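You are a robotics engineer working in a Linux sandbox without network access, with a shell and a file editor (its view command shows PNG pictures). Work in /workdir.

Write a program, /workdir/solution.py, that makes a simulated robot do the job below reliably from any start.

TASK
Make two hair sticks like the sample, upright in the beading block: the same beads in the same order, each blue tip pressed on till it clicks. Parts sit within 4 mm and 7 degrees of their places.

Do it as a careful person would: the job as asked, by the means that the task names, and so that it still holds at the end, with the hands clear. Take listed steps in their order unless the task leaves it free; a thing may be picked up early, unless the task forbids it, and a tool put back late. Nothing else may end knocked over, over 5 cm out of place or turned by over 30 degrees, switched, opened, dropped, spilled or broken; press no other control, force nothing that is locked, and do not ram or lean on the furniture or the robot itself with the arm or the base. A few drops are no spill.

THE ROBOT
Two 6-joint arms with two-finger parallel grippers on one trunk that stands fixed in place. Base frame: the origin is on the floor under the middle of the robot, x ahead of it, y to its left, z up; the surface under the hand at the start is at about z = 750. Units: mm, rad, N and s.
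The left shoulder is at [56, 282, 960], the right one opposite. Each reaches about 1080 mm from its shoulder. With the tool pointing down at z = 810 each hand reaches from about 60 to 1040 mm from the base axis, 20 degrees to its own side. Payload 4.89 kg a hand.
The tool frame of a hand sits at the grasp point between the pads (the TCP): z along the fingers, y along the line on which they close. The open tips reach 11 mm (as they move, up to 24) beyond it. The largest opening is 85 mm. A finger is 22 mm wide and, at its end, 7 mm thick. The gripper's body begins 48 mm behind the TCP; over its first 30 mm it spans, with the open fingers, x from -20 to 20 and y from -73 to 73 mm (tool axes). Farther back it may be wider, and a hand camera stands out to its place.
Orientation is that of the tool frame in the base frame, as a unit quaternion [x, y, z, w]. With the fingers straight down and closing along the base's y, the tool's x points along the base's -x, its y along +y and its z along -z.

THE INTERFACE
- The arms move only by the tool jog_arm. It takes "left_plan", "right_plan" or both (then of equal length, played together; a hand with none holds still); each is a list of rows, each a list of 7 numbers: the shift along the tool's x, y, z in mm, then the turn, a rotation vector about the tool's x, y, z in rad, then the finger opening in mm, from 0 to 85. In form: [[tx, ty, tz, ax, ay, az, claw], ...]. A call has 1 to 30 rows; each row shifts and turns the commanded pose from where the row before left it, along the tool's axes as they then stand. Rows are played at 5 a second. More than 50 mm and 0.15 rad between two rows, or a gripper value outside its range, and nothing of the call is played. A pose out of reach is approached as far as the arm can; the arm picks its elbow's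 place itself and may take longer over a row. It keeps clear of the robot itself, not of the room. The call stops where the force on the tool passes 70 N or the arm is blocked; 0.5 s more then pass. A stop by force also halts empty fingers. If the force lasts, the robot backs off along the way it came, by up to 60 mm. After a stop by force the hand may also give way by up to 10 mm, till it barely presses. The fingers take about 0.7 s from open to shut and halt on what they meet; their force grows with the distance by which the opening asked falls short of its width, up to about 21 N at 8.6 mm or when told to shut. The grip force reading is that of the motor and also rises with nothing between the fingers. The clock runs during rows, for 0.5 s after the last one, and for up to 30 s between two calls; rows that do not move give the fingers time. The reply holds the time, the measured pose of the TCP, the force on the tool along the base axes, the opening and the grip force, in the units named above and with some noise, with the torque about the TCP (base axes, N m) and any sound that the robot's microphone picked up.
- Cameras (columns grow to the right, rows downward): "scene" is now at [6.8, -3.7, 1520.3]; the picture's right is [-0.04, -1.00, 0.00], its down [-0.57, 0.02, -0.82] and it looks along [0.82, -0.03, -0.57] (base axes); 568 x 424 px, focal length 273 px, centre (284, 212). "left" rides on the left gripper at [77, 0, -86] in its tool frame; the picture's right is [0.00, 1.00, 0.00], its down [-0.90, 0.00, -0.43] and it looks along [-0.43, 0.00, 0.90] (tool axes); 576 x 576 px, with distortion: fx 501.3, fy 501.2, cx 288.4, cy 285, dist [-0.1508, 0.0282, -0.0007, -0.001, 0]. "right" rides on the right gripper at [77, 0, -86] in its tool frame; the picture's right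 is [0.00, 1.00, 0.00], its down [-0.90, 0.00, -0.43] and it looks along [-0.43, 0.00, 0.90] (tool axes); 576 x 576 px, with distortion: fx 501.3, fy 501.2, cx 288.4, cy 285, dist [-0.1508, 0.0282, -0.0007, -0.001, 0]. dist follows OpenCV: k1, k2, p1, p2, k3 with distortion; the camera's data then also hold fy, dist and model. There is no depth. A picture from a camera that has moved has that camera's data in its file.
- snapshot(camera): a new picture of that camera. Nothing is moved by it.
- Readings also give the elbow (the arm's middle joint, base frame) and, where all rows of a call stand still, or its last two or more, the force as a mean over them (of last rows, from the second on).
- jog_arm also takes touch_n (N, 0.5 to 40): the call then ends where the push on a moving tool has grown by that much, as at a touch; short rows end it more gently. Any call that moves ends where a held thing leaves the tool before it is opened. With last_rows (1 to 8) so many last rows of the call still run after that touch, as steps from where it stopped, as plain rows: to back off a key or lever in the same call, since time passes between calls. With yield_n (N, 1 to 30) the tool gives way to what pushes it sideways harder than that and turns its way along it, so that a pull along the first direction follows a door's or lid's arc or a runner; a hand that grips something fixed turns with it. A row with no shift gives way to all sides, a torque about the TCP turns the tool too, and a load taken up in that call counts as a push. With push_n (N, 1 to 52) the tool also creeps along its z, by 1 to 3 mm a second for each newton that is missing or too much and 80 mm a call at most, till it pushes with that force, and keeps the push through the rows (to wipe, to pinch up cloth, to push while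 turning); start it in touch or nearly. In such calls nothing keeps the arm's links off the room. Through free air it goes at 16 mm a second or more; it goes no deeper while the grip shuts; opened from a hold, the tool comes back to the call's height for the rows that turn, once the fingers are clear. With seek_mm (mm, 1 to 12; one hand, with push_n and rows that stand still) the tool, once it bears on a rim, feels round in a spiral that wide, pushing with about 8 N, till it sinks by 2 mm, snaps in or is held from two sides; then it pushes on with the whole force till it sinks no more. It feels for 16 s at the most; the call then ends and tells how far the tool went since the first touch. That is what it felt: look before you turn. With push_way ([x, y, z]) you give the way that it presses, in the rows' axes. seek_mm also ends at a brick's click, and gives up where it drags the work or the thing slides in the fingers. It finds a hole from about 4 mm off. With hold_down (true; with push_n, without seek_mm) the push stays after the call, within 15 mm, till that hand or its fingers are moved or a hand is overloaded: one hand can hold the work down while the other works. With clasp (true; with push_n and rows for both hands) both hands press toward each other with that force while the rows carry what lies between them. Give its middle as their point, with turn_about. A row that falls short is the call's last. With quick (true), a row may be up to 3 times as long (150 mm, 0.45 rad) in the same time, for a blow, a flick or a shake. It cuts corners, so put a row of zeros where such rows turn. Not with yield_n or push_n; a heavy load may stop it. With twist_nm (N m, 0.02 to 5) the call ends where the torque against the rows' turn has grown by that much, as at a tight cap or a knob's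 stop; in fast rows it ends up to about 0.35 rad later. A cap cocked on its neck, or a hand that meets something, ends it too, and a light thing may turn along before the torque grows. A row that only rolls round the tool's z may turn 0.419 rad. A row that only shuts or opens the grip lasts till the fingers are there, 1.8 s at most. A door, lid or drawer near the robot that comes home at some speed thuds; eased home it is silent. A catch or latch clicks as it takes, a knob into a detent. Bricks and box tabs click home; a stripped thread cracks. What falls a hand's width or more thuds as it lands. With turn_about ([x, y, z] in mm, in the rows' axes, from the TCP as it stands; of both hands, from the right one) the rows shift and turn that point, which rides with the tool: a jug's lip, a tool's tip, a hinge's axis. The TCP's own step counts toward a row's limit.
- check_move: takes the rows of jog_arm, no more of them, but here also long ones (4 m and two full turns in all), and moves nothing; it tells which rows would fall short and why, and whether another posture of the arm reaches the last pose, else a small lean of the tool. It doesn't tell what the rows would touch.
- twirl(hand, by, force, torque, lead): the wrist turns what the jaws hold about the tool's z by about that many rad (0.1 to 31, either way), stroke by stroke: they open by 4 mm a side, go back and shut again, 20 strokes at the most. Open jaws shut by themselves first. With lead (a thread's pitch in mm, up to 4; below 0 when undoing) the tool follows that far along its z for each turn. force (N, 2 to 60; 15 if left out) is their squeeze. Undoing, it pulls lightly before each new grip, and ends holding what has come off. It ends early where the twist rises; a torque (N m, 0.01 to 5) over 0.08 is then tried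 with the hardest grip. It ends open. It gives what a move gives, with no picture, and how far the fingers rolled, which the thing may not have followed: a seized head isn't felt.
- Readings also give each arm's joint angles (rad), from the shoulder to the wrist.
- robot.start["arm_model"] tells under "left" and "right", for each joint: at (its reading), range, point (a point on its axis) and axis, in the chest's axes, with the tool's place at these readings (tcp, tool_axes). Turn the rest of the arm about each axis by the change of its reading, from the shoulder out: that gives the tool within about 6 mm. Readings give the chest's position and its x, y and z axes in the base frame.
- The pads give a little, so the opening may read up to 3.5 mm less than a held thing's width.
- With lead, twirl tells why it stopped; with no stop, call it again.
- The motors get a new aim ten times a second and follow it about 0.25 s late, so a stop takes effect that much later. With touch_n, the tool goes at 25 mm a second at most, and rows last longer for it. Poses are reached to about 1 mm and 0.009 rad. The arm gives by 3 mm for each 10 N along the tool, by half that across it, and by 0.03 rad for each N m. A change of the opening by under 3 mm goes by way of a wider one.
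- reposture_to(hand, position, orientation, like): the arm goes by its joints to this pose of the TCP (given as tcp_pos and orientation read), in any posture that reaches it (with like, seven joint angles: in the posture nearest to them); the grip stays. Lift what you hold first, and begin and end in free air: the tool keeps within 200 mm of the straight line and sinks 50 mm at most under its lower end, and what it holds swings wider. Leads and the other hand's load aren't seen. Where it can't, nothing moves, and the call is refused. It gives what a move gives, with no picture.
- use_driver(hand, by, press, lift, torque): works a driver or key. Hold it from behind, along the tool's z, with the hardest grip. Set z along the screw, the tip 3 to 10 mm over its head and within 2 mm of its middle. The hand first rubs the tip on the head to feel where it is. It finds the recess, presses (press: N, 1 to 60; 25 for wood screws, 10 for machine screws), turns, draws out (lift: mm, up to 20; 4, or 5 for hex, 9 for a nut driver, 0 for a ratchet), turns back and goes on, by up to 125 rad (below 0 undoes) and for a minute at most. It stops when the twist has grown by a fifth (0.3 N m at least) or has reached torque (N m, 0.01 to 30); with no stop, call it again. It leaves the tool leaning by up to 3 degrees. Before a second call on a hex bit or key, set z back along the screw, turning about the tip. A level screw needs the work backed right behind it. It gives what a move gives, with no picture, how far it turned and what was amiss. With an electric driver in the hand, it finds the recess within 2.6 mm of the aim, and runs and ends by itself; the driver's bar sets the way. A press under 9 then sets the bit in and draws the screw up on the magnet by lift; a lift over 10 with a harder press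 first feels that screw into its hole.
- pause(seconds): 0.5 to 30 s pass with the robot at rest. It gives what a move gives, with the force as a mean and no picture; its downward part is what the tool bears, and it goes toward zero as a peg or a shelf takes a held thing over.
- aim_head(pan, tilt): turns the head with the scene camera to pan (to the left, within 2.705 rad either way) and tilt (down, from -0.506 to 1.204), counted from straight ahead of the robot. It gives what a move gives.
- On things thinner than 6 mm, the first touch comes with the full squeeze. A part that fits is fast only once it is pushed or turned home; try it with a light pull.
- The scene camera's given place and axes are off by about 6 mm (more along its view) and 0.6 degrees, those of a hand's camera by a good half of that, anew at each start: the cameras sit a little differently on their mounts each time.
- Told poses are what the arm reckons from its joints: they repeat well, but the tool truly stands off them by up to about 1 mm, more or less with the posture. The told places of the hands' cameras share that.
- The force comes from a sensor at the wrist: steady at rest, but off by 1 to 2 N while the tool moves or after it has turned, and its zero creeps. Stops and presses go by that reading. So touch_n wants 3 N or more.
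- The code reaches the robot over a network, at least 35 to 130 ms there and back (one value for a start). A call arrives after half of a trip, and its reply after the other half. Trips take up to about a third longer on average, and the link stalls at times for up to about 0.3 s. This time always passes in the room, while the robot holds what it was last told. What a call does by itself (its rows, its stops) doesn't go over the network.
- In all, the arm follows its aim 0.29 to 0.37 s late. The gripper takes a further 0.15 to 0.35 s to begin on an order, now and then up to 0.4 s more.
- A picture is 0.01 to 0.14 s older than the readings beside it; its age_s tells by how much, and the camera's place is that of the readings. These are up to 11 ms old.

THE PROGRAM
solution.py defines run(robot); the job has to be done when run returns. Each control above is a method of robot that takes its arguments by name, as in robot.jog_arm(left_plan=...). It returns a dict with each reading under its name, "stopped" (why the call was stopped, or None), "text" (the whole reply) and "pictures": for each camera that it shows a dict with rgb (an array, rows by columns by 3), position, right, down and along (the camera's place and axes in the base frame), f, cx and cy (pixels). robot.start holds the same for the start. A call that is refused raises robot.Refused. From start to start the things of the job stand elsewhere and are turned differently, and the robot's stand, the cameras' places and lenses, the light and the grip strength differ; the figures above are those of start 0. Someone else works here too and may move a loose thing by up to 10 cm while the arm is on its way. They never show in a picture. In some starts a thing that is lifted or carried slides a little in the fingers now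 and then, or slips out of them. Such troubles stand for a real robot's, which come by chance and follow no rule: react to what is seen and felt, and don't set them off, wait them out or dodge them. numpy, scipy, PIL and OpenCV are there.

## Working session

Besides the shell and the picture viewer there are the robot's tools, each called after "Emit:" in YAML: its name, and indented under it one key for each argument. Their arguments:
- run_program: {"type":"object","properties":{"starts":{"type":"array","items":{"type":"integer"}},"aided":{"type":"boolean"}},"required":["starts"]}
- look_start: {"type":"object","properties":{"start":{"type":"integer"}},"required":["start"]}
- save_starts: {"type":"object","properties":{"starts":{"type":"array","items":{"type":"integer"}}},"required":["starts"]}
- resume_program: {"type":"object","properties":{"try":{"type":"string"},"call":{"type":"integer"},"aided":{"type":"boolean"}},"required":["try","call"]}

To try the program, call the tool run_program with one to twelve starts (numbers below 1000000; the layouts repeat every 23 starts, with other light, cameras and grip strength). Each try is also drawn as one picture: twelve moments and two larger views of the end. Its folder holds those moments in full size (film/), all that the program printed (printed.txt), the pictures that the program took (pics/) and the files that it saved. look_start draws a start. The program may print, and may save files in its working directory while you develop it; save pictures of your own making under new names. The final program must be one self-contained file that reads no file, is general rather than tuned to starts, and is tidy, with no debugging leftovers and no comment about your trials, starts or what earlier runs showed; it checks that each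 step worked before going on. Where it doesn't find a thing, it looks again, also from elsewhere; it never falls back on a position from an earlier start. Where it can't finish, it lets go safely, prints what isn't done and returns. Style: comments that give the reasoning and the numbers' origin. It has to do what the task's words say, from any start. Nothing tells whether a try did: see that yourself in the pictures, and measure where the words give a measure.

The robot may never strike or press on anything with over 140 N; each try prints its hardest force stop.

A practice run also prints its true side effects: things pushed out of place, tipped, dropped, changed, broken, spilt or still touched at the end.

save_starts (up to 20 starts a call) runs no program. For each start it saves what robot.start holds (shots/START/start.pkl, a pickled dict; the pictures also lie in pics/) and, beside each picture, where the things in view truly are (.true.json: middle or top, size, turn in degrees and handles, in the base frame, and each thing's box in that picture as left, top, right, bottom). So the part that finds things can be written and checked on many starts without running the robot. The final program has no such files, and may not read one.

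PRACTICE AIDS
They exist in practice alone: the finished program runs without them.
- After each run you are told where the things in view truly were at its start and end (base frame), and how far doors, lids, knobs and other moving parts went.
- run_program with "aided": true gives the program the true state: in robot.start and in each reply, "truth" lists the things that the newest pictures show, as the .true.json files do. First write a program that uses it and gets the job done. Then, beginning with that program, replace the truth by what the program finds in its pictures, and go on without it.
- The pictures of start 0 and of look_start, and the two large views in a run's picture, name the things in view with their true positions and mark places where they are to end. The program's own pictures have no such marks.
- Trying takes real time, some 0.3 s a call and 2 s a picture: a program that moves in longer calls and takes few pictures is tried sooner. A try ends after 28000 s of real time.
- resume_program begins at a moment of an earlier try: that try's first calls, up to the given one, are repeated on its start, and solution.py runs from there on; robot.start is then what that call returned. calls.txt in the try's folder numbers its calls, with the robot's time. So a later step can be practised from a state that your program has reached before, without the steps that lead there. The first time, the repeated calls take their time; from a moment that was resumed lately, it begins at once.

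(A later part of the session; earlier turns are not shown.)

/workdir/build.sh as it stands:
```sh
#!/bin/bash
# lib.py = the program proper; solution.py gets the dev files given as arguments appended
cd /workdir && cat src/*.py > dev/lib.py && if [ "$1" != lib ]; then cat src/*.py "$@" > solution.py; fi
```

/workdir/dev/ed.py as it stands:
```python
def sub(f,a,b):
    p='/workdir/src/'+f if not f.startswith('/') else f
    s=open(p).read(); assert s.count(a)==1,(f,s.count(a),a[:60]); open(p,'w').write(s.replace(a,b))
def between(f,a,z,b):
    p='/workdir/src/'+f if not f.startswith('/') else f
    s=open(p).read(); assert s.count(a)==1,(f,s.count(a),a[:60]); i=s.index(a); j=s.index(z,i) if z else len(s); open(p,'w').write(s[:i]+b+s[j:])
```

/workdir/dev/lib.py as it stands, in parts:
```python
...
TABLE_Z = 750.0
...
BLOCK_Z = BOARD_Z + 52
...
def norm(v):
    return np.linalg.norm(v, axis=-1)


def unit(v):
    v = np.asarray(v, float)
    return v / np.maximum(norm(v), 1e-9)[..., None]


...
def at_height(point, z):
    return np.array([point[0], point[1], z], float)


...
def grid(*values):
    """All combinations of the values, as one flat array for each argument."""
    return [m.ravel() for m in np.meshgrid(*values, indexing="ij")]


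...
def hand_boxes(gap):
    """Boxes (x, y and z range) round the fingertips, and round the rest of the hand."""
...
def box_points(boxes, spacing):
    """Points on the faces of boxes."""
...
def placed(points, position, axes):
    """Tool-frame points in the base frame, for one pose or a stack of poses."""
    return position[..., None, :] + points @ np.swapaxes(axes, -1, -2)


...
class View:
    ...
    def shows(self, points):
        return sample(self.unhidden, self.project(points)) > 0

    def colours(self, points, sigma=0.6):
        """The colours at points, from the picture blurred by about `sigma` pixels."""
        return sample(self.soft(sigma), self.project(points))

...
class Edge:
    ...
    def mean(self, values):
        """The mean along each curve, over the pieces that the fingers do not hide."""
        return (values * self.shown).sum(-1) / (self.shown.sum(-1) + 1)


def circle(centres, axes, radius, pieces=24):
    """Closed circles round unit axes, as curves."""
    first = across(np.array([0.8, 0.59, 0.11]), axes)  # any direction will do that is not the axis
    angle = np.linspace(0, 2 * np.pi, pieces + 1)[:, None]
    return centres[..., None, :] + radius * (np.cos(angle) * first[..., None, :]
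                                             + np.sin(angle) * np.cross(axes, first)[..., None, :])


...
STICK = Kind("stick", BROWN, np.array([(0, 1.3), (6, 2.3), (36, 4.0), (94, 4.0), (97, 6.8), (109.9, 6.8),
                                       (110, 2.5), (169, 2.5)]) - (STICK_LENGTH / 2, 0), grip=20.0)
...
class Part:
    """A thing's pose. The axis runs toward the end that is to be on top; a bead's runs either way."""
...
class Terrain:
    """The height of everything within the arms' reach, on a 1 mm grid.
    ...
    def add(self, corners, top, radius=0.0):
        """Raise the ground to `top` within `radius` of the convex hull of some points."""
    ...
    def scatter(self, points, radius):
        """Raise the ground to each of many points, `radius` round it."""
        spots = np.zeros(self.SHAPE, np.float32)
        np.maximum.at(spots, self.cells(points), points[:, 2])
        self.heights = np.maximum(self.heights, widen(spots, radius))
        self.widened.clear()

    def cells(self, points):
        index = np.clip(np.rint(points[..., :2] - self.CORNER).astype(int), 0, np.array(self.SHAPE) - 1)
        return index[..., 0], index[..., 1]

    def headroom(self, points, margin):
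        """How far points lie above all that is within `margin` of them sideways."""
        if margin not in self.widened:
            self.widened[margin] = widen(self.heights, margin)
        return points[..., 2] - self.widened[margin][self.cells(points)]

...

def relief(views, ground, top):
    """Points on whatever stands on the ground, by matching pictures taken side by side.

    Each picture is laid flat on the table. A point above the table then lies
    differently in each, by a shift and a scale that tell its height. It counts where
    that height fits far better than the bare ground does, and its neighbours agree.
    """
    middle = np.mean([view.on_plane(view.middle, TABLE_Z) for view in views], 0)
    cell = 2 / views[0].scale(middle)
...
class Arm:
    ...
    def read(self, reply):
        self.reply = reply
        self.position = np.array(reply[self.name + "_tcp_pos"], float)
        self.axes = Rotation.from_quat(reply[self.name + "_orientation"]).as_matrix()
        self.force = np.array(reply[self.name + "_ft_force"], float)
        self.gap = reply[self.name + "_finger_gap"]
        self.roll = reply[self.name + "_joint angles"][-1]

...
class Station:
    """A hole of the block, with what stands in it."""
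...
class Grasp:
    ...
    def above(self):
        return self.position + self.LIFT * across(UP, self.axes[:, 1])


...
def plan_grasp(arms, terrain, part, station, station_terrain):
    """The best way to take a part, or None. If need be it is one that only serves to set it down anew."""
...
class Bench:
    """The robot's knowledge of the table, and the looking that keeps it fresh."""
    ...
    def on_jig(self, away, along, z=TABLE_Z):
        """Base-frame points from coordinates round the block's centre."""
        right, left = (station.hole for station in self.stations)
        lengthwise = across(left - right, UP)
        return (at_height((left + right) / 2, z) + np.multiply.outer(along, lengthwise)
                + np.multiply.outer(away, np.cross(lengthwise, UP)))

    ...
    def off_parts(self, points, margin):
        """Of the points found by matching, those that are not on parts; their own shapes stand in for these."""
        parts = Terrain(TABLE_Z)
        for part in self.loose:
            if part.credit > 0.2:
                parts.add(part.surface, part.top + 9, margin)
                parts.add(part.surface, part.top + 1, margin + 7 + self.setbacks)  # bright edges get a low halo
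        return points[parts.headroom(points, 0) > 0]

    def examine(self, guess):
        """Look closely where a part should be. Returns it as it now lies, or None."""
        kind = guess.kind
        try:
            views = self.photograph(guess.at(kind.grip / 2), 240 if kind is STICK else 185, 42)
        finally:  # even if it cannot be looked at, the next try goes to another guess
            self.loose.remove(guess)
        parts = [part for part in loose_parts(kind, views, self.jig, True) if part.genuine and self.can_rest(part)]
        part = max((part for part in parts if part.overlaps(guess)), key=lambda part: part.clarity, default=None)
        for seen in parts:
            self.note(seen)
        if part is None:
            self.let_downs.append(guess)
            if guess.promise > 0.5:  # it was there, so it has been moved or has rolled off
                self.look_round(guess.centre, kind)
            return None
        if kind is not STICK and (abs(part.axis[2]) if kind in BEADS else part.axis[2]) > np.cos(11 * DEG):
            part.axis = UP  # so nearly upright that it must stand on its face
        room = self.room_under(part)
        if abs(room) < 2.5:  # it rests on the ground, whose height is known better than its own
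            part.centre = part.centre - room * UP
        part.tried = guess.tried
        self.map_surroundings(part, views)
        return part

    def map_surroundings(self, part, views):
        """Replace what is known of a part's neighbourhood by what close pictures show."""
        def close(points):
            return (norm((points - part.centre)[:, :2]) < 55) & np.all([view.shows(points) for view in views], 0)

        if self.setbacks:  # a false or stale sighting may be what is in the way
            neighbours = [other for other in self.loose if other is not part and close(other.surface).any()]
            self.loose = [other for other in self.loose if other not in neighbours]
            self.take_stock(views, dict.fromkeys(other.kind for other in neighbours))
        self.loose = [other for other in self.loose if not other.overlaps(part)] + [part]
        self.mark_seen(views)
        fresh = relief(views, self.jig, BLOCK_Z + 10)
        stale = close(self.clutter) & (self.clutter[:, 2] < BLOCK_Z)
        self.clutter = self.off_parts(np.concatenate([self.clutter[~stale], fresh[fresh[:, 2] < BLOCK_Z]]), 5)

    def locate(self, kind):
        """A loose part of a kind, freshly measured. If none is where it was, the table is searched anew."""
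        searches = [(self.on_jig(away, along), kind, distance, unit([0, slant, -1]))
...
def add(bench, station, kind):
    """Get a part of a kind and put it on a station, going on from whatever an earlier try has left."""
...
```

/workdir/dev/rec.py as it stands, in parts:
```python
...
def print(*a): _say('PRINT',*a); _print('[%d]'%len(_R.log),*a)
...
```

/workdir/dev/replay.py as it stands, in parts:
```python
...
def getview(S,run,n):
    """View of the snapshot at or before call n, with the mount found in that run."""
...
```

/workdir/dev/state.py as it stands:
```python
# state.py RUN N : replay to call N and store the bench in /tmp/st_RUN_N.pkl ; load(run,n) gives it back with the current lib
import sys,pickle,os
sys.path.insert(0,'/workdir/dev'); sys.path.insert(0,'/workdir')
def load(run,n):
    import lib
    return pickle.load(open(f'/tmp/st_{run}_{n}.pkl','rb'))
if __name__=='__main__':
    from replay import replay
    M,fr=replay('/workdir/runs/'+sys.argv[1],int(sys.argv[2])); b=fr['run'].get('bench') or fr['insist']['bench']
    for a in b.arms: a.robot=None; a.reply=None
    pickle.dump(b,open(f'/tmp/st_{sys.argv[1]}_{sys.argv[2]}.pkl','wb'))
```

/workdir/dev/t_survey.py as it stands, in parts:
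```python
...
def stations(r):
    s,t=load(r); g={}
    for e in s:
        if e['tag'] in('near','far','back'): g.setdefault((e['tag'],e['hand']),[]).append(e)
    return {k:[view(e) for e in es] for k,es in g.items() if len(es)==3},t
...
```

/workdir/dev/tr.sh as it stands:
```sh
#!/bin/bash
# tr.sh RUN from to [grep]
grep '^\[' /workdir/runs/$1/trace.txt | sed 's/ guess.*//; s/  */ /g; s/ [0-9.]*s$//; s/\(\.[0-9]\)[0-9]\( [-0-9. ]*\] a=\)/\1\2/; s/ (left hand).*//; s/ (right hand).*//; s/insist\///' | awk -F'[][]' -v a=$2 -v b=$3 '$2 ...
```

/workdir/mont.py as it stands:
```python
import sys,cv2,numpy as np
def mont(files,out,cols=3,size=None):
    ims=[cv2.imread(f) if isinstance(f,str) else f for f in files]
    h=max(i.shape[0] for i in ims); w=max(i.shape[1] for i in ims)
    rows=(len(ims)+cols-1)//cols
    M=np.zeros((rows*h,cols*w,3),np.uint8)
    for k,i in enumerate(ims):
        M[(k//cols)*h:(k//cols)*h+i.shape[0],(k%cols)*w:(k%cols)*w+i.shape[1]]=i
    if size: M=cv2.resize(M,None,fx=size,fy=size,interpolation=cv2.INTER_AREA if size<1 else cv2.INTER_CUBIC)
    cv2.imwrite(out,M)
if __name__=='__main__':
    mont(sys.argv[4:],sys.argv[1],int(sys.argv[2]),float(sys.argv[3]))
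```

```bash
cd /workdir; ./build.sh lib; cat > /tmp/h1.py <<'E'
import sys; sys.path.insert(0,'/workdir/dev'); sys.path.insert(0,'/workdir')
import lib as S, numpy as np, pickle, glob, re, cv2
from replay import *
# collect all close-look reliefs from runs 018/020: raw points around every examined part
out=[]
for run in sorted(glob.glob('/workdir/runs/'+sys.argv[1])):
    tr=open(run+'/trace.txt').read()
    ms=re.findall(r'solve_mount \(\[[^\]]*\]; \[\[([^\]]*)\]\s*\[([^\]]*)\]',tr)
    holes=np.mean([[np.array(a.split(),float),np.array(b.split(),float)] for a,b in ms],0)
    b=S.Bench.__new__(S.Bench); b.stations=[S.Station(S.at_height(h,S.BLOCK_Z)) for h in holes]; b.jig=S.Terrain(S.TABLE_Z)
    for away,along,top in S.JIG: b.jig.add(b.on_jig(*S.grid(away,along)),top)
    for n,k,c,a in re.findall(r'\[(\d+)\] examine (\w+ \w+|stick) c=\[([^\]]*)\] a=\[([^\]]*)\]',tr):
        n=int(n); log=pickle.load(open(run+'/log.pkl','rb'))[0]
        sn=[i+1 for i,e in enumerate(log[:n]) if e[0]=='snapshot'][-3:]
        views=[getview(S,run,i) for i in sn]
        c=np.array(c.split(),float); a=np.array(a.split(),float)
        p=S.relief(views,b.jig,S.BLOCK_Z+10)
        p=p[S.norm((p-c)[:,:2])<(70 if k!='stick' else 120)]
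        g=np.stack([*np.meshgrid(np.arange(60,-60,-.5),np.arange(60,-60,-.5),indexing='ij'),np.zeros((240,240))],-1)+(c[0],c[1],c[2]-3)
        im=(np.where(views[0].shows(g)[...,None],views[0].colours(g,1),0)).clip(0,255).astype(np.uint8)
        out.append(dict(run=run[-12:],n=n,kind=k,c=c,a=a,p=p,im=im))
    print(run,len(out),flush=True)
pickle.dump(out,open(sys.argv[2],'wb'))
E
(timeout 570 python3 /tmp/h1.py '020_*' /tmp/rel20.pkl > /tmp/o20 2>&1 &) ; timeout 570 python3 /tmp/h1.py '018_*' /tmp/rel18.pkl | tail -2; cat /tmp/o20 | tail -2
```

```text
/workdir/runs/018_start125 158
/workdir/runs/018_start126 171
/workdir/runs/020_start160 152
/workdir/runs/020_start168 166
```

```bash
cd /workdir; sed -n 1,140p src/e_parts.py
```

```text
# ---------------------------------------------------------------------------
# Beads, tips and sticks: their shapes, and fitting these to pictures
# ---------------------------------------------------------------------------
@dataclass(eq=False)
class Kind:
    """A kind of part: a body of revolution in one colour."""
    name: str
    colour: np.ndarray
    profile: np.ndarray  # (height above the centre, radius)
    bored_ends: tuple = ()  # 1 is the upper end, -1 the lower
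    dots: np.ndarray = None  # the colour of the dots round its waist
    grip: float = 0.0  # the height at which it is widest, and is held

    @property
    def radius(self):
        return self.profile[:, 1].max()

    @property
    def length(self):
        return np.ptp(self.profile[:, 0])

    def extent(self, axes, directions):
        """How far the body reaches from its centre in some directions."""
        along = dot(directions, axes)
        sideways = np.sqrt(np.maximum(dot(directions, directions) - along ** 2, 0))
        return (np.stack([along, sideways], -1) @ self.profile.T).max(-1)


def bead(name, colour, dots, width, length):
    """Every bead is a barrel whose flat faces are three quarters as wide as its waist."""
    level = np.linspace(-1, 1, 9)
    return Kind(name, colour, np.c_[level * length / 2, (1 - level ** 2 / 4) * width / 2], (1, -1), dots)


BEADS = [bead("red bead", RED, YELLOW, 20, 14), bead("white bead", WHITE, BLUE, 24, 10),
         bead("green bead", GREEN, WHITE, 18, 15), bead("yellow bead", YELLOW, RED, 15, 12)]
TIP = Kind("blue tip", BLUE, np.array([(-9.5, 5.7), (-6.5, 6.6), (-2.9, 7.0), (1.0, 6.6), (3.8, 5.7),
                                       (6.7, 4.1), (9.5, 1.3)]), (-1,), grip=-2.5)
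STICK = Kind("stick", BROWN, np.array([(0, 1.3), (6, 2.3), (36, 4.0), (94, 4.0), (97, 6.8), (109.9, 6.8),
                                       (110, 2.5), (169, 2.5)]) - (STICK_LENGTH / 2, 0), grip=20.0)
# Three convex pieces of a stick, which fix its place lengthwise.
POINT = Kind("point", BROWN, np.array([(-3, 1.3), (3, 2.3)]))
COLLAR = Kind("collar", BROWN, np.array([(-8, 4.0), (-5, 6.8), (7.4, 6.8), (8, 6.2)]))
PIN_END = Kind("pin", BRASS, np.array([(-4, 2.5), (2.4, 2.5), (4, 1.3)]))
BORE_RIMS = [(4.1, 0.0, 0.25), (2.85, 1.2, 0.5)]  # the countersink's edges: radius, depth, weight in a fit


@dataclass(eq=False)
class Part:
    """A thing's pose. The axis runs toward the end that is to be on top; a bead's runs either way."""
    kind: Kind
    centre: np.ndarray
    axis: np.ndarray
    clarity: float = 0.0  # see match
    credit: float = 0.0  # see judged
    tried: tuple = ()  # the lines along which the fingers have tried to close on it where it lies

    @property
    def promise(self):
        """How sure it is that this is a part. Much is white, so a white bead must show its bore or dots too."""
        return (self.clarity - (1.8 if self.kind.colour is WHITE else 0.6)) * np.clip(self.credit, 0, 0.6)

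    @property
    def genuine(self):
        """In close pictures beads and tips promise 0.35 to 1.3, sticks 0.25 to 0.6."""
        return self.promise > 0.19

    def overlaps(self, other):
        """Whether two sightings are of the same thing. Sticks go by their pins, which are seen best."""
        height, within = (COLLAR_END / 2, 25) if self.kind is STICK else (0, 13)
        return self.kind is other.kind and norm((self.at(height) - other.at(height))[:2]) < within

    def at(self, height):
        """The point on the axis that far above the centre."""
        return self.centre + np.multiply.outer(height, self.axis)

    @property
    def surface(self):
        """Points all over the part."""
        heights = np.linspace(-0.5, 0.5, int(self.kind.length / 2.5) + 1) * self.kind.length
        radii = np.interp(heights, *self.kind.profile.T)
        return circle(self.at(heights), self.axis, radii[:, None, None], 16).reshape(-1, 3)

    @property
    def bottom(self):
        return self.centre[2] - self.kind.extent(self.axis, -UP)

    @property
    def top(self):
        return self.centre[2] + self.kind.extent(self.axis, UP)


def outline(kind, view, centres, axes):
    """A part's silhouette for a stack of poses, as closed curves with the part on their left."""
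    distance = norm(centres - view.place)
    sight = (centres - view.place) / distance[:, None]
    lengthwise = across(axes + 1e-6, sight)
    plane = np.stack([lengthwise, np.cross(lengthwise, sight)], 1)
    normals, rays = (heading(np.linspace(0, 2 * np.pi, count))[:, :2] for count in (33, 37))
    # The tangent planes pass through the camera, so they lean toward it.
    tangents = kind.extent(axes[:, None], normals @ plane - (sight * kind.radius / distance[:, None])[:, None])
    reach = (tangents[:, None] / np.maximum(rays @ normals.T, 1e-3)).min(-1)
    return centres[:, None] + reach[..., None] * (rays @ plane)


def match(kind, views, centres, axes, width):
    """How well poses of a part explain the pictures, seen `width` mm to each side of its edges."""
    if kind is STICK:
        return (0.75 * match_stick(views, centres + STICK_LENGTH / 2 * axes, axes, width, STICK_LENGTH, [])
                + 0.25 * match(POINT, views, centres - (STICK_LENGTH - POINT.length) / 2 * axes, axes, width))
    total = 0
    for view in views:
        pixels = max(width * view.scale(centres[0]), 0.8)
        edge = Edge(view, outline(kind, view, centres, axes), pixels)
        shaded = view.of_held_part and kind.colour is WHITE  # between the fingers, white turns dark grey
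        total += edge.mean(edge.strength + (0.5 if shaded else 2) * edge.step(kind.colour))
        toward = unit(view.place - centres)
        end = np.sign(dot(axes, toward))
        open_to_view = np.isin(end, kind.bored_ends) * np.clip(2 * abs(dot(axes, toward)) - 0.6, 0, 1)
        for radius, depth, weight in BORE_RIMS:
            rim = circle(centres + (end * (kind.length / 2 - depth))[:, None] * axes, axes, radius, 16)
            edge = Edge(view, rim, pixels)
            total += weight * open_to_view * edge.mean(edge.strength - 0.7)  # a missing bore counts against
        if view.of_held_part and kind in BEADS:
            total += open_to_view * match_face(kind, view, centres, end[:, None] * axes, pixels)
        if kind.dots is not None:
            waist = circle(centres, axes, kind.radius, 48)
            facing = np.clip(2 * dot(unit(waist - centres[:, None]), toward[:, None]) - 0.7, 0, 1)
            on_dot = sample(view.soft(0.7 * view.scale(centres[0]), kind.dots), view.project(waist))
            total += 12 * (facing * on_dot).mean(-1)
    return total / len(views)


def match_face(kind, view, centres, axes, pixels):
    """What tells the tilt of a bead right before the camera: its face's rim, and the far end of its bore."""
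    face = Edge(view, circle(centres + kind.length / 2 * axes, axes, kind.profile[0, 1]), pixels)
    radius, depth, _ = BORE_RIMS[1]
    half = (kind.length / 2 - depth) * axes
    rim = circle(centres - half, axes, radius, 16)
    rays = view.place - rim
```

```bash
cd /workdir; cat > /tmp/h2.py <<'E'
import sys; sys.path.insert(0,'/workdir/dev'); sys.path.insert(0,'/workdir')
import lib as S, numpy as np, pickle, cv2
from mont import mont
K={k.name:k for k in S.BEADS+[S.TIP,S.STICK]}
D=pickle.load(open('/tmp/rel18.pkl','rb'))+pickle.load(open('/tmp/rel20.pkl','rb'))
ims=[]; stat={}
for d in D:
    if d['kind']=='stick': continue
    part=S.Part(K[d['kind']],d['c'],S.unit(d['a'])); p=d['p']
    t=S.Terrain(750); t.add(part.surface,part.top+9,5); inner=t.headroom(p,0)<=0
    t.add(part.surface,part.top+1,12); halo=(t.headroom(p,0)<=0)&~inner
    stat.setdefault(d['kind'],[]).append(halo.sum())
    if halo.sum()>0:
        im=np.ascontiguousarray(d['im'][:,:,::-1]); im2=im.copy()
        for q,i,h in zip(p,inner,halo):
            u,v=int(120-2*(q[1]-d['c'][1])),int(120-2*(q[0]-d['c'][0]))
            if 0<=u<240 and 0<=v<240: im2[v,u]=(255,128,0) if i else (0,0,255) if h else (0,255,0)
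        cv2.putText(im2,f"{d['run'][-3:]}:{d['n']} {halo.sum()} h{np.median(p[halo,2])-part.bottom:.0f}",(2,12),0,.4,(0,255,255))
        ims.append(im2[20:220,20:220].copy()); cv2.putText(ims[-1],f"{d['run'][-3:]}:{d['n']} {halo.sum()} h{np.median(p[halo,2])-part.bottom:.0f}",(2,12),0,.4,(0,255,255))
for k,v in stat.items(): print(k,len(v),sorted(int(x) for x in v if x))
print(len(ims)); mont(ims[:48],'/tmp/m.png',8)
E
python3 /tmp/h2.py
```

```text
white bead 58 [1, 1, 1, 2, 17, 30, 49, 95, 176, 199, 225, 268, 272, 296, 296, 762, 798]
yellow bead 56 [4, 4, 14, 54, 439]
red bead 58 [1, 1, 1, 2, 13, 47, 126, 217, 309, 312, 368, 504, 543, 585, 593, 684, 906]
green bead 54 [1, 8, 13, 27, 31, 369, 394, 455]
blue tip 59 [1, 1, 2, 6, 513]
52
```

View /tmp/m.png

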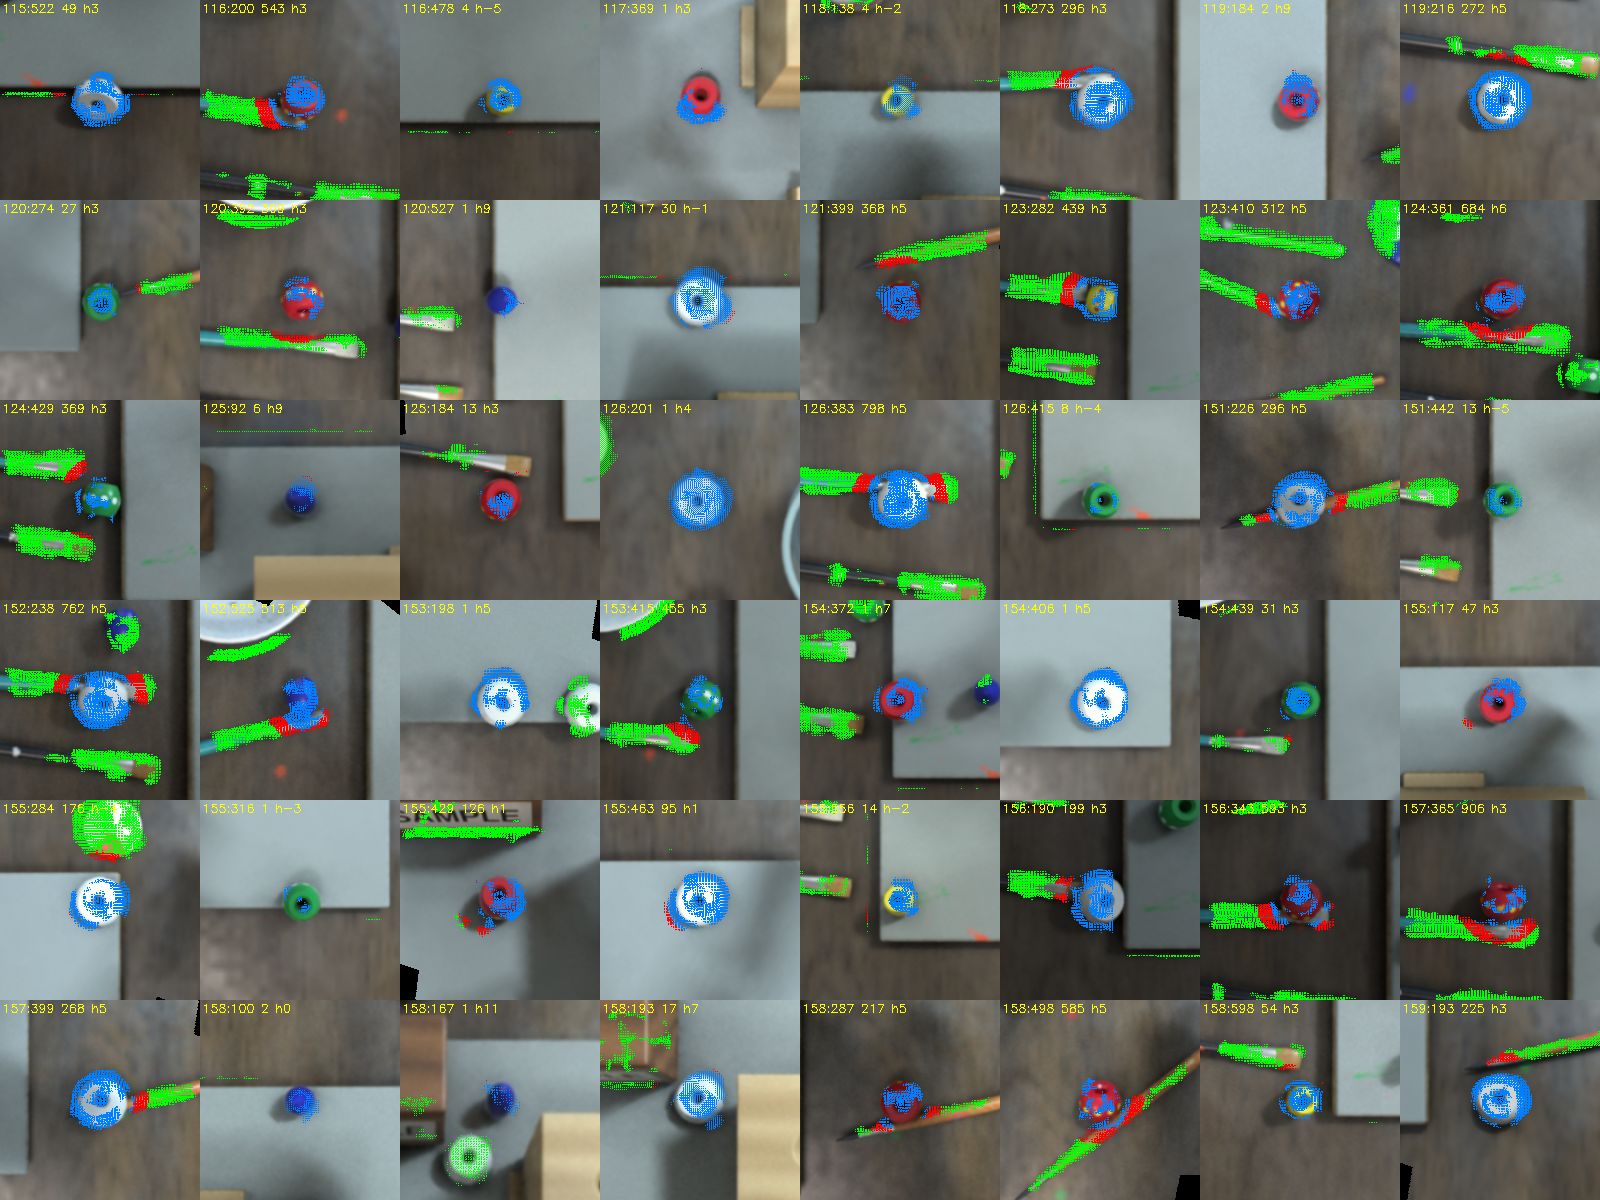

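```bash
cd /workdir/dev; cat > /tmp/e.py <<'E'
from ed import *
sub('../src/f_terrain.py','''def relief(views, ground, top):''','''def clusters(points):
    """A number for each point, shared by those that hang together when seen from above."""
    patches = Terrain(0)
    patches.scatter(points, 2)
    return cv2.connectedComponents((patches.heights > 0).astype(np.uint8))[1][patches.cells(points)]


def drawn_on(points, part):
    """Points on the hidden stretch of long thin things, such as brushes, that lead up to a part."""
    points = points[norm((points - part.centre)[:, :2]) < 50]
    numbers, stretches = clusters(points), [points[:0]]
    for cluster in (points[numbers == number] for number in set(numbers)):
        middle = cluster.mean(0)
        if len(cluster) > 100 and norm((cluster - part.centre)[:, :2]).min() < part.kind.radius + 10:
            _, (length, width), (way, _) = np.linalg.svd((cluster - middle)[:, :2], full_matrices=False)
            if length > 2.5 * width:
                abreast = (part.centre - middle)[:2] @ way
                stretches.append(middle + np.outer(abreast + np.arange(-15, 16), [*way, 0]))
    return np.concatenate(stretches)


def relief(views, ground, top):''')
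between('../src/i_bench.py','''        parts = Terrain(TABLE_Z)
        for part in self.loose:''','''    def examine''','''        parts, halos = Terrain(TABLE_Z), Terrain(TABLE_Z)
        for part in self.loose:
            if part.credit > 0.2:
                parts.add(part.surface, part.top + 9, margin)
                halos.add(part.surface, part.top + 1, margin + 3 + 2 * self.setbacks)
        points = points[parts.headroom(points, 0) > 0]
        numbers = clusters(points)  # a bright edge gets a halo of specks; a real thing reaches farther out
        return points[np.isin(numbers, numbers[halos.headroom(points, 0) > 0])]

''')
sub('../src/i_bench.py','''fresh[fresh[:, 2] < BLOCK_Z]]), 5)
''','''fresh[fresh[:, 2] < BLOCK_Z]]), 5)
        if part.kind is not STICK and self.setbacks < 2:  # it is a guess, and may be what leaves no room
            self.clutter = np.concatenate([self.clutter, drawn_on(self.clutter, part)])
''')
E
PYTHONPATH=. python3 /tmp/e.py; cd ..; sed -n '/def off_parts/,/def examine/p' src/i_bench.py; ./build.sh lib
cat > /tmp/h3.py <<'E'
import sys; sys.path.insert(0,'/workdir/dev'); sys.path.insert(0,'/workdir')
import lib as S, numpy as np, pickle, cv2, re
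from mont import mont
from state import load
K={k.name:k for k in S.BEADS+[S.TIP,S.STICK]}
D=pickle.load(open('/tmp/rel18.pkl','rb'))+pickle.load(open('/tmp/rel20.pkl','rb'))
b=load('017_start98',117); ims=[]; half=int(sys.argv[1]); cnt=0
for a in b.arms: a.held=None
for d in D:
    if d['kind']=='stick': continue
    part=S.Part(K[d['kind']],d['c'],S.unit(d['a']),3,1); p=d['p']
    b.loose=[part]; b.setbacks=0; q=b.off_parts(p[p[:,2]<810],5); e=S.drawn_on(q,part)
    near=(S.norm((q-part.centre)[:,:2])<part.kind.radius+12).sum()
    if near<100 and not len(e): continue
    cnt+=1
    if cnt%2!=half: continue
    tr=open('/workdir/runs/'+d['run']+'/trace.txt').read()
    ms=re.findall(r'solve_mount \(\[[^\]]*\]; \[\[([^\]]*)\]\s*\[([^\]]*)\]',tr)
    holes=np.mean([[np.array(a.split(),float),np.array(c.split(),float)] for a,c in ms],0)
    b.stations=[S.Station(S.at_height(h,S.BLOCK_Z),[S.STICK]) for h in holes]; b.jig=S.Terrain(S.TABLE_Z)
    for away,along,top in S.JIG: b.jig.add(b.on_jig(*S.grid(away,along)),top)
    im=cv2.resize(np.ascontiguousarray(d['im'][:,:,::-1]),None,fx=2,fy=2); im=cv2.convertScaleAbs(im,alpha=1.5)
    px=lambda x:(int(240-4*(x[1]-d['c'][1])),int(240-4*(x[0]-d['c'][0])))
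    for x in q: cv2.circle(im,px(x),0,(0,255,0))
    for x in e: cv2.circle(im,px(x),1,(0,0,255))
    txt=[]
    for pts,col in ((q,(255,255,0)),(np.r_[q,e],(0,255,255)))[:1+(len(e)>0)]:
        t=S.Terrain(b.jig.heights); t.scatter(pts,1)
        g=S.plan_grasp(b.arms,t,part,b.stations[0],S.Terrain(b.jig.heights))
        txt.append('None' if g is None else f'{g.cost:.1f}')
        if g:
            for box in S.hand_boxes(g.width)[0][:2]:
                f=S.placed(S.box_points([box],1),g.position,g.axes); f=f[f[:,2]<f[:,2].min()+5]
                cv2.polylines(im,[cv2.convexHull(np.array([px(x) for x in f]))],True,col)
    im=im[110:370,110:370].copy(); cv2.putText(im,f"{d['run'][-3:]}:{d['n']} "+' '.join(txt),(2,14),0,.5,(0,255,255)); ims.append(im)
pickle.dump(ims,open(f'/tmp/ims{half}.pkl','wb'))
E
(timeout 570 python3 /tmp/h3.py 0 >/tmp/o0 2>&1 &); timeout 570 python3 /tmp/h3.py 1; sleep 20; cat /tmp/o0; python3 -c "
import pickle; from mont import mont
mont(pickle.load(open('/tmp/ims0.pkl','rb'))+pickle.load(open('/tmp/ims1.pkl','rb')),'/tmp/m.png',6)"
```

```text
    def off_parts(self, points, margin):
        """Of the points found by matching, those that are not on parts; their own shapes stand in for these."""
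        parts, halos = Terrain(TABLE_Z), Terrain(TABLE_Z)
        for part in self.loose:
            if part.credit > 0.2:
                parts.add(part.surface, part.top + 9, margin)
                halos.add(part.surface, part.top + 1, margin + 3 + 2 * self.setbacks)
        points = points[parts.headroom(points, 0) > 0]
        numbers = clusters(points)  # a bright edge gets a halo of specks; a real thing reaches farther out
        return points[np.isin(numbers, numbers[halos.headroom(points, 0) > 0])]

    def examine(self, guess):
```

View /tmp/m.png

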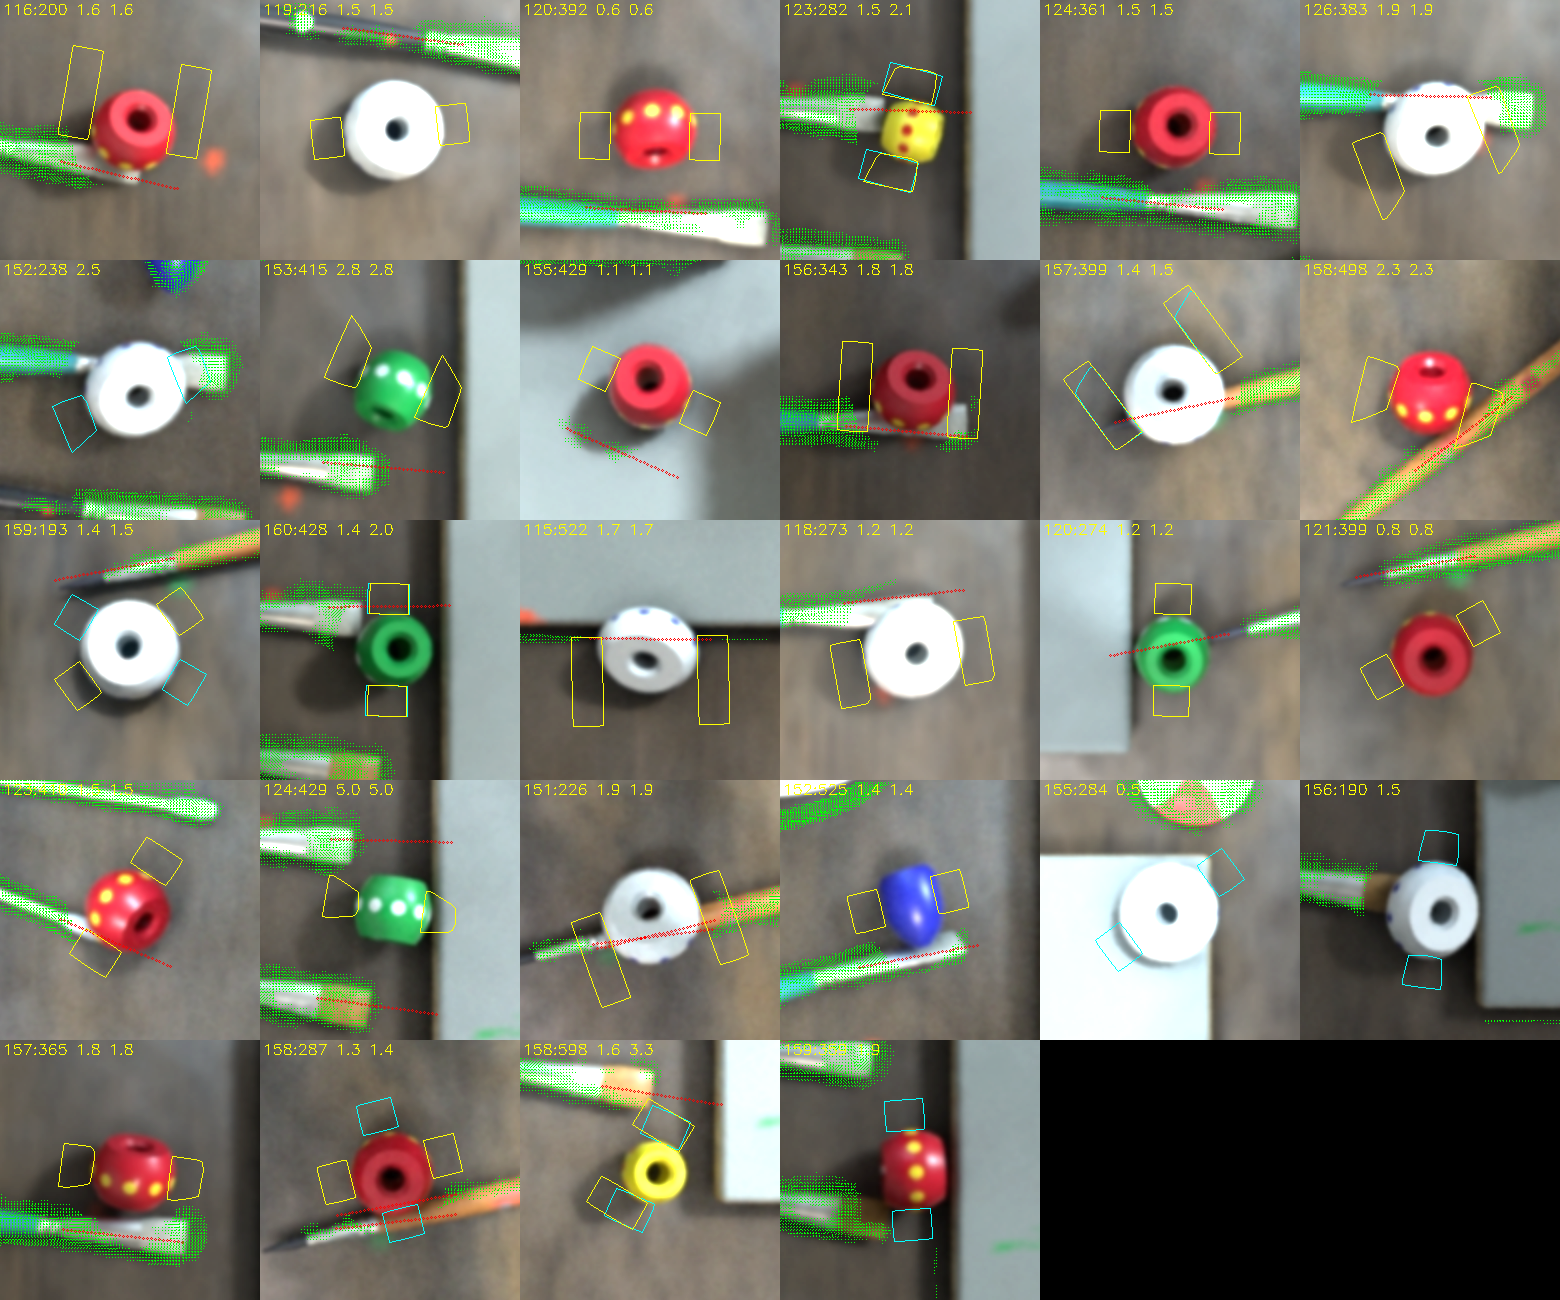

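```bash
cd /workdir/dev; cat > /tmp/e.py <<'E'
from ed import *
between('../src/f_terrain.py','def drawn_on(points, part):','def relief(','''def hidden_stretches(points, part):
    """Where long thin things, such as brushes, must go on beside or under a part that they lead up to."""
    def distance(cloud):
        return norm((cloud - part.centre)[:, :2]) - part.kind.radius

    points = points[distance(points) < 40]
    numbers, stretches = clusters(points), [points[:0]]
    for cluster in (points[numbers == number] for number in set(numbers)):
        if len(cluster) > 100 and distance(cluster).min() < 10:
            middle = cluster.mean(0)
            _, (length, width), (way, _) = np.linalg.svd((cluster - middle)[:, :2], full_matrices=False)
            line = middle + np.outer(np.arange(-60, 61), [*way, 0])
            stretches.append(line[(distance(line) < 8) & (length > 2.5 * width)])
    return np.concatenate(stretches)


''')
sub('../src/i_bench.py','drawn_on(self.clutter, part)','hidden_stretches(self.clutter, part)')
E
PYTHONPATH=. python3 /tmp/e.py; cd ..; ./build.sh lib; sed -i 's/S.drawn_on/S.hidden_stretches/' /tmp/h3.py
(timeout 570 python3 /tmp/h3.py 0 >/tmp/o0 2>&1 &); timeout 570 python3 /tmp/h3.py 1; sleep 20; cat /tmp/o0; python3 -c "
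import pickle,cv2; from mont import mont
mont([cv2.resize(i,None,fx=.75,fy=.75,interpolation=cv2.INTER_AREA) for i in pickle.load(open('/tmp/ims0.pkl','rb'))+pickle.load(open('/tmp/ims1.pkl','rb'))],'/tmp/m.png',7)";  W=230 dev/tr.sh 020_start168 275 345
```

```text
[277] fit_pin (pin c=[928.6 109.89 931.1 ] a=[0.03 0. 1. ] cl=2.71 cr=0.00; green bead c=[928.48 109.87 907.68] a=[0.03 0. 1. ] cl=2.96 cr=0.00)
[277] has_arrived True
[286] examine yellow bead c=[ 869.9 -147.27 756. ] a=[0. 0. 1.] cl=3.26 cr=0.89
[286] plan_grasp right p=[ 866.39 -140.79 776.84] z=[ 0.3 -0.54 -0.79] y=[-0.88 -0.48 0. ] open=27.0 final=True held=[-7. -0. 20.97] [ 0.62 0. -0.79]
[289] refind yellow bead c=[ 870.0 -147.05 756. ] a=[0. 0. 1.] cl=3.40 cr=0.88
[292] pick gap=14.5 held=[-7.01 0. 21.19]
[294] fit_held yellow bead c=[-7.7 -0.23 20.4 ] a=[ 0.61 0.01 -0.79] cl=4.02 cr=0.00
[298] fit_pin (pin c=[928.0 110.32 930.87] a=[0.02 0.01 1. ] cl=1.95 cr=0.00; green bead c=[928.05 110.54 907.48] a=[0.02 0.01 1. ] cl=2.48 cr=0.00)
[298] sight_mouth [928.13 110.35 934.87]
[298] fit_held yellow bead c=[-8.8 -0.12 15.47] a=[ 0.63 0.01 -0.78] cl=3.05 cr=0.00
[298] line_up SETBACK the yellow bead has turned too far in the fingers
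[298] PRINT Trying again: the yellow bead has turned too far in the fingers.
[302] fit_pin (pin c=[928.0 110.2 931.16] a=[0.02 0.01 1. ] cl=1.93 cr=0.00; green bead c=[928.1 110.4 907.72] a=[0.02 0.01 1. ] cl=2.43 cr=0.00)
[302] sight_mouth [928.15 110.23 935.16]
[302] fit_held yellow bead c=[-9.7 -0.12 16.52] a=[ 0.63 0.02 -0.78] cl=4.60 cr=0.00
[302] line_up SETBACK the yellow bead has turned too far in the fingers
[302] PRINT Trying again: the yellow bead has turned too far in the fingers.
[303] fit_held yellow bead c=[-10.4 -0.14 17.32] a=[ 0.63 0.02 -0.78] cl=4.41 cr=0.00
[306] STOPPED make_sticks/add/set_down/line/play stopped in row 8
[308] set_down None
[315] examine yellow bead c=[789.8 -41.62 764. ] a=[0. 0. 1.] cl=2.85 cr=0.89
[315] plan_grasp right p=[786.3 -35.14 784.84] z=[ 0.3 -0.54 -0.79] y=[-0.88 -0.48 0. ] open=27.0 final=True held=[-7. -0. 20.97] [ 0.62 0. -0.79]
[318] refind yellow bead c=[789.8 -41.64 764. ] a=[0. 0. 1.] cl=3.32 cr=0.95
[321] pick gap=14.1 held=[-6.71 0. 20.53]
[323] fit_held yellow bead c=[-6.3 -0.1 20.75] a=[ 0.61 0.02 -0.79] cl=4.63 cr=0.00
[327] fit_pin (pin c=[928.3 110.26 929.38] a=[0.03 0.01 1. ] cl=1.90 cr=0.00; green bead c=[928.37 110.33 906.24] a=[0.03 0.01 1. ] cl=2.43 cr=0.00)
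[327] sight_mouth [928.5 110.29 933.38]
[327] fit_held yellow bead c=[-6.3 -0.2 20.65] a=[ 0.63 0.01 -0.78] cl=3.52 cr=0.00
[330] fit_held yellow bead c=[-6.3 -0.17 20.58] a=[ 0.63 0.02 -0.78] cl=4.03 cr=0.00
[330] line_up ([928.5 110.29 933.38]; 23.00)
[331] lower 11.18 F=[ 0.5 -0.1 0.1] stopped=None
[332] lower 17.98 F=[-0.7 -0.1 0. ] stopped=None
[332] slide_in True
[341] fit_pin (pin c=[928.7 109.9 931.1 ] a=[0.03 0. 1. ] cl=2.94 cr=0.00; yellow bead c=[928.78 110.01 921.27] a=[0.03 0. 1. ] cl=3.10 cr=0.00)
[341] has_arrived True
```

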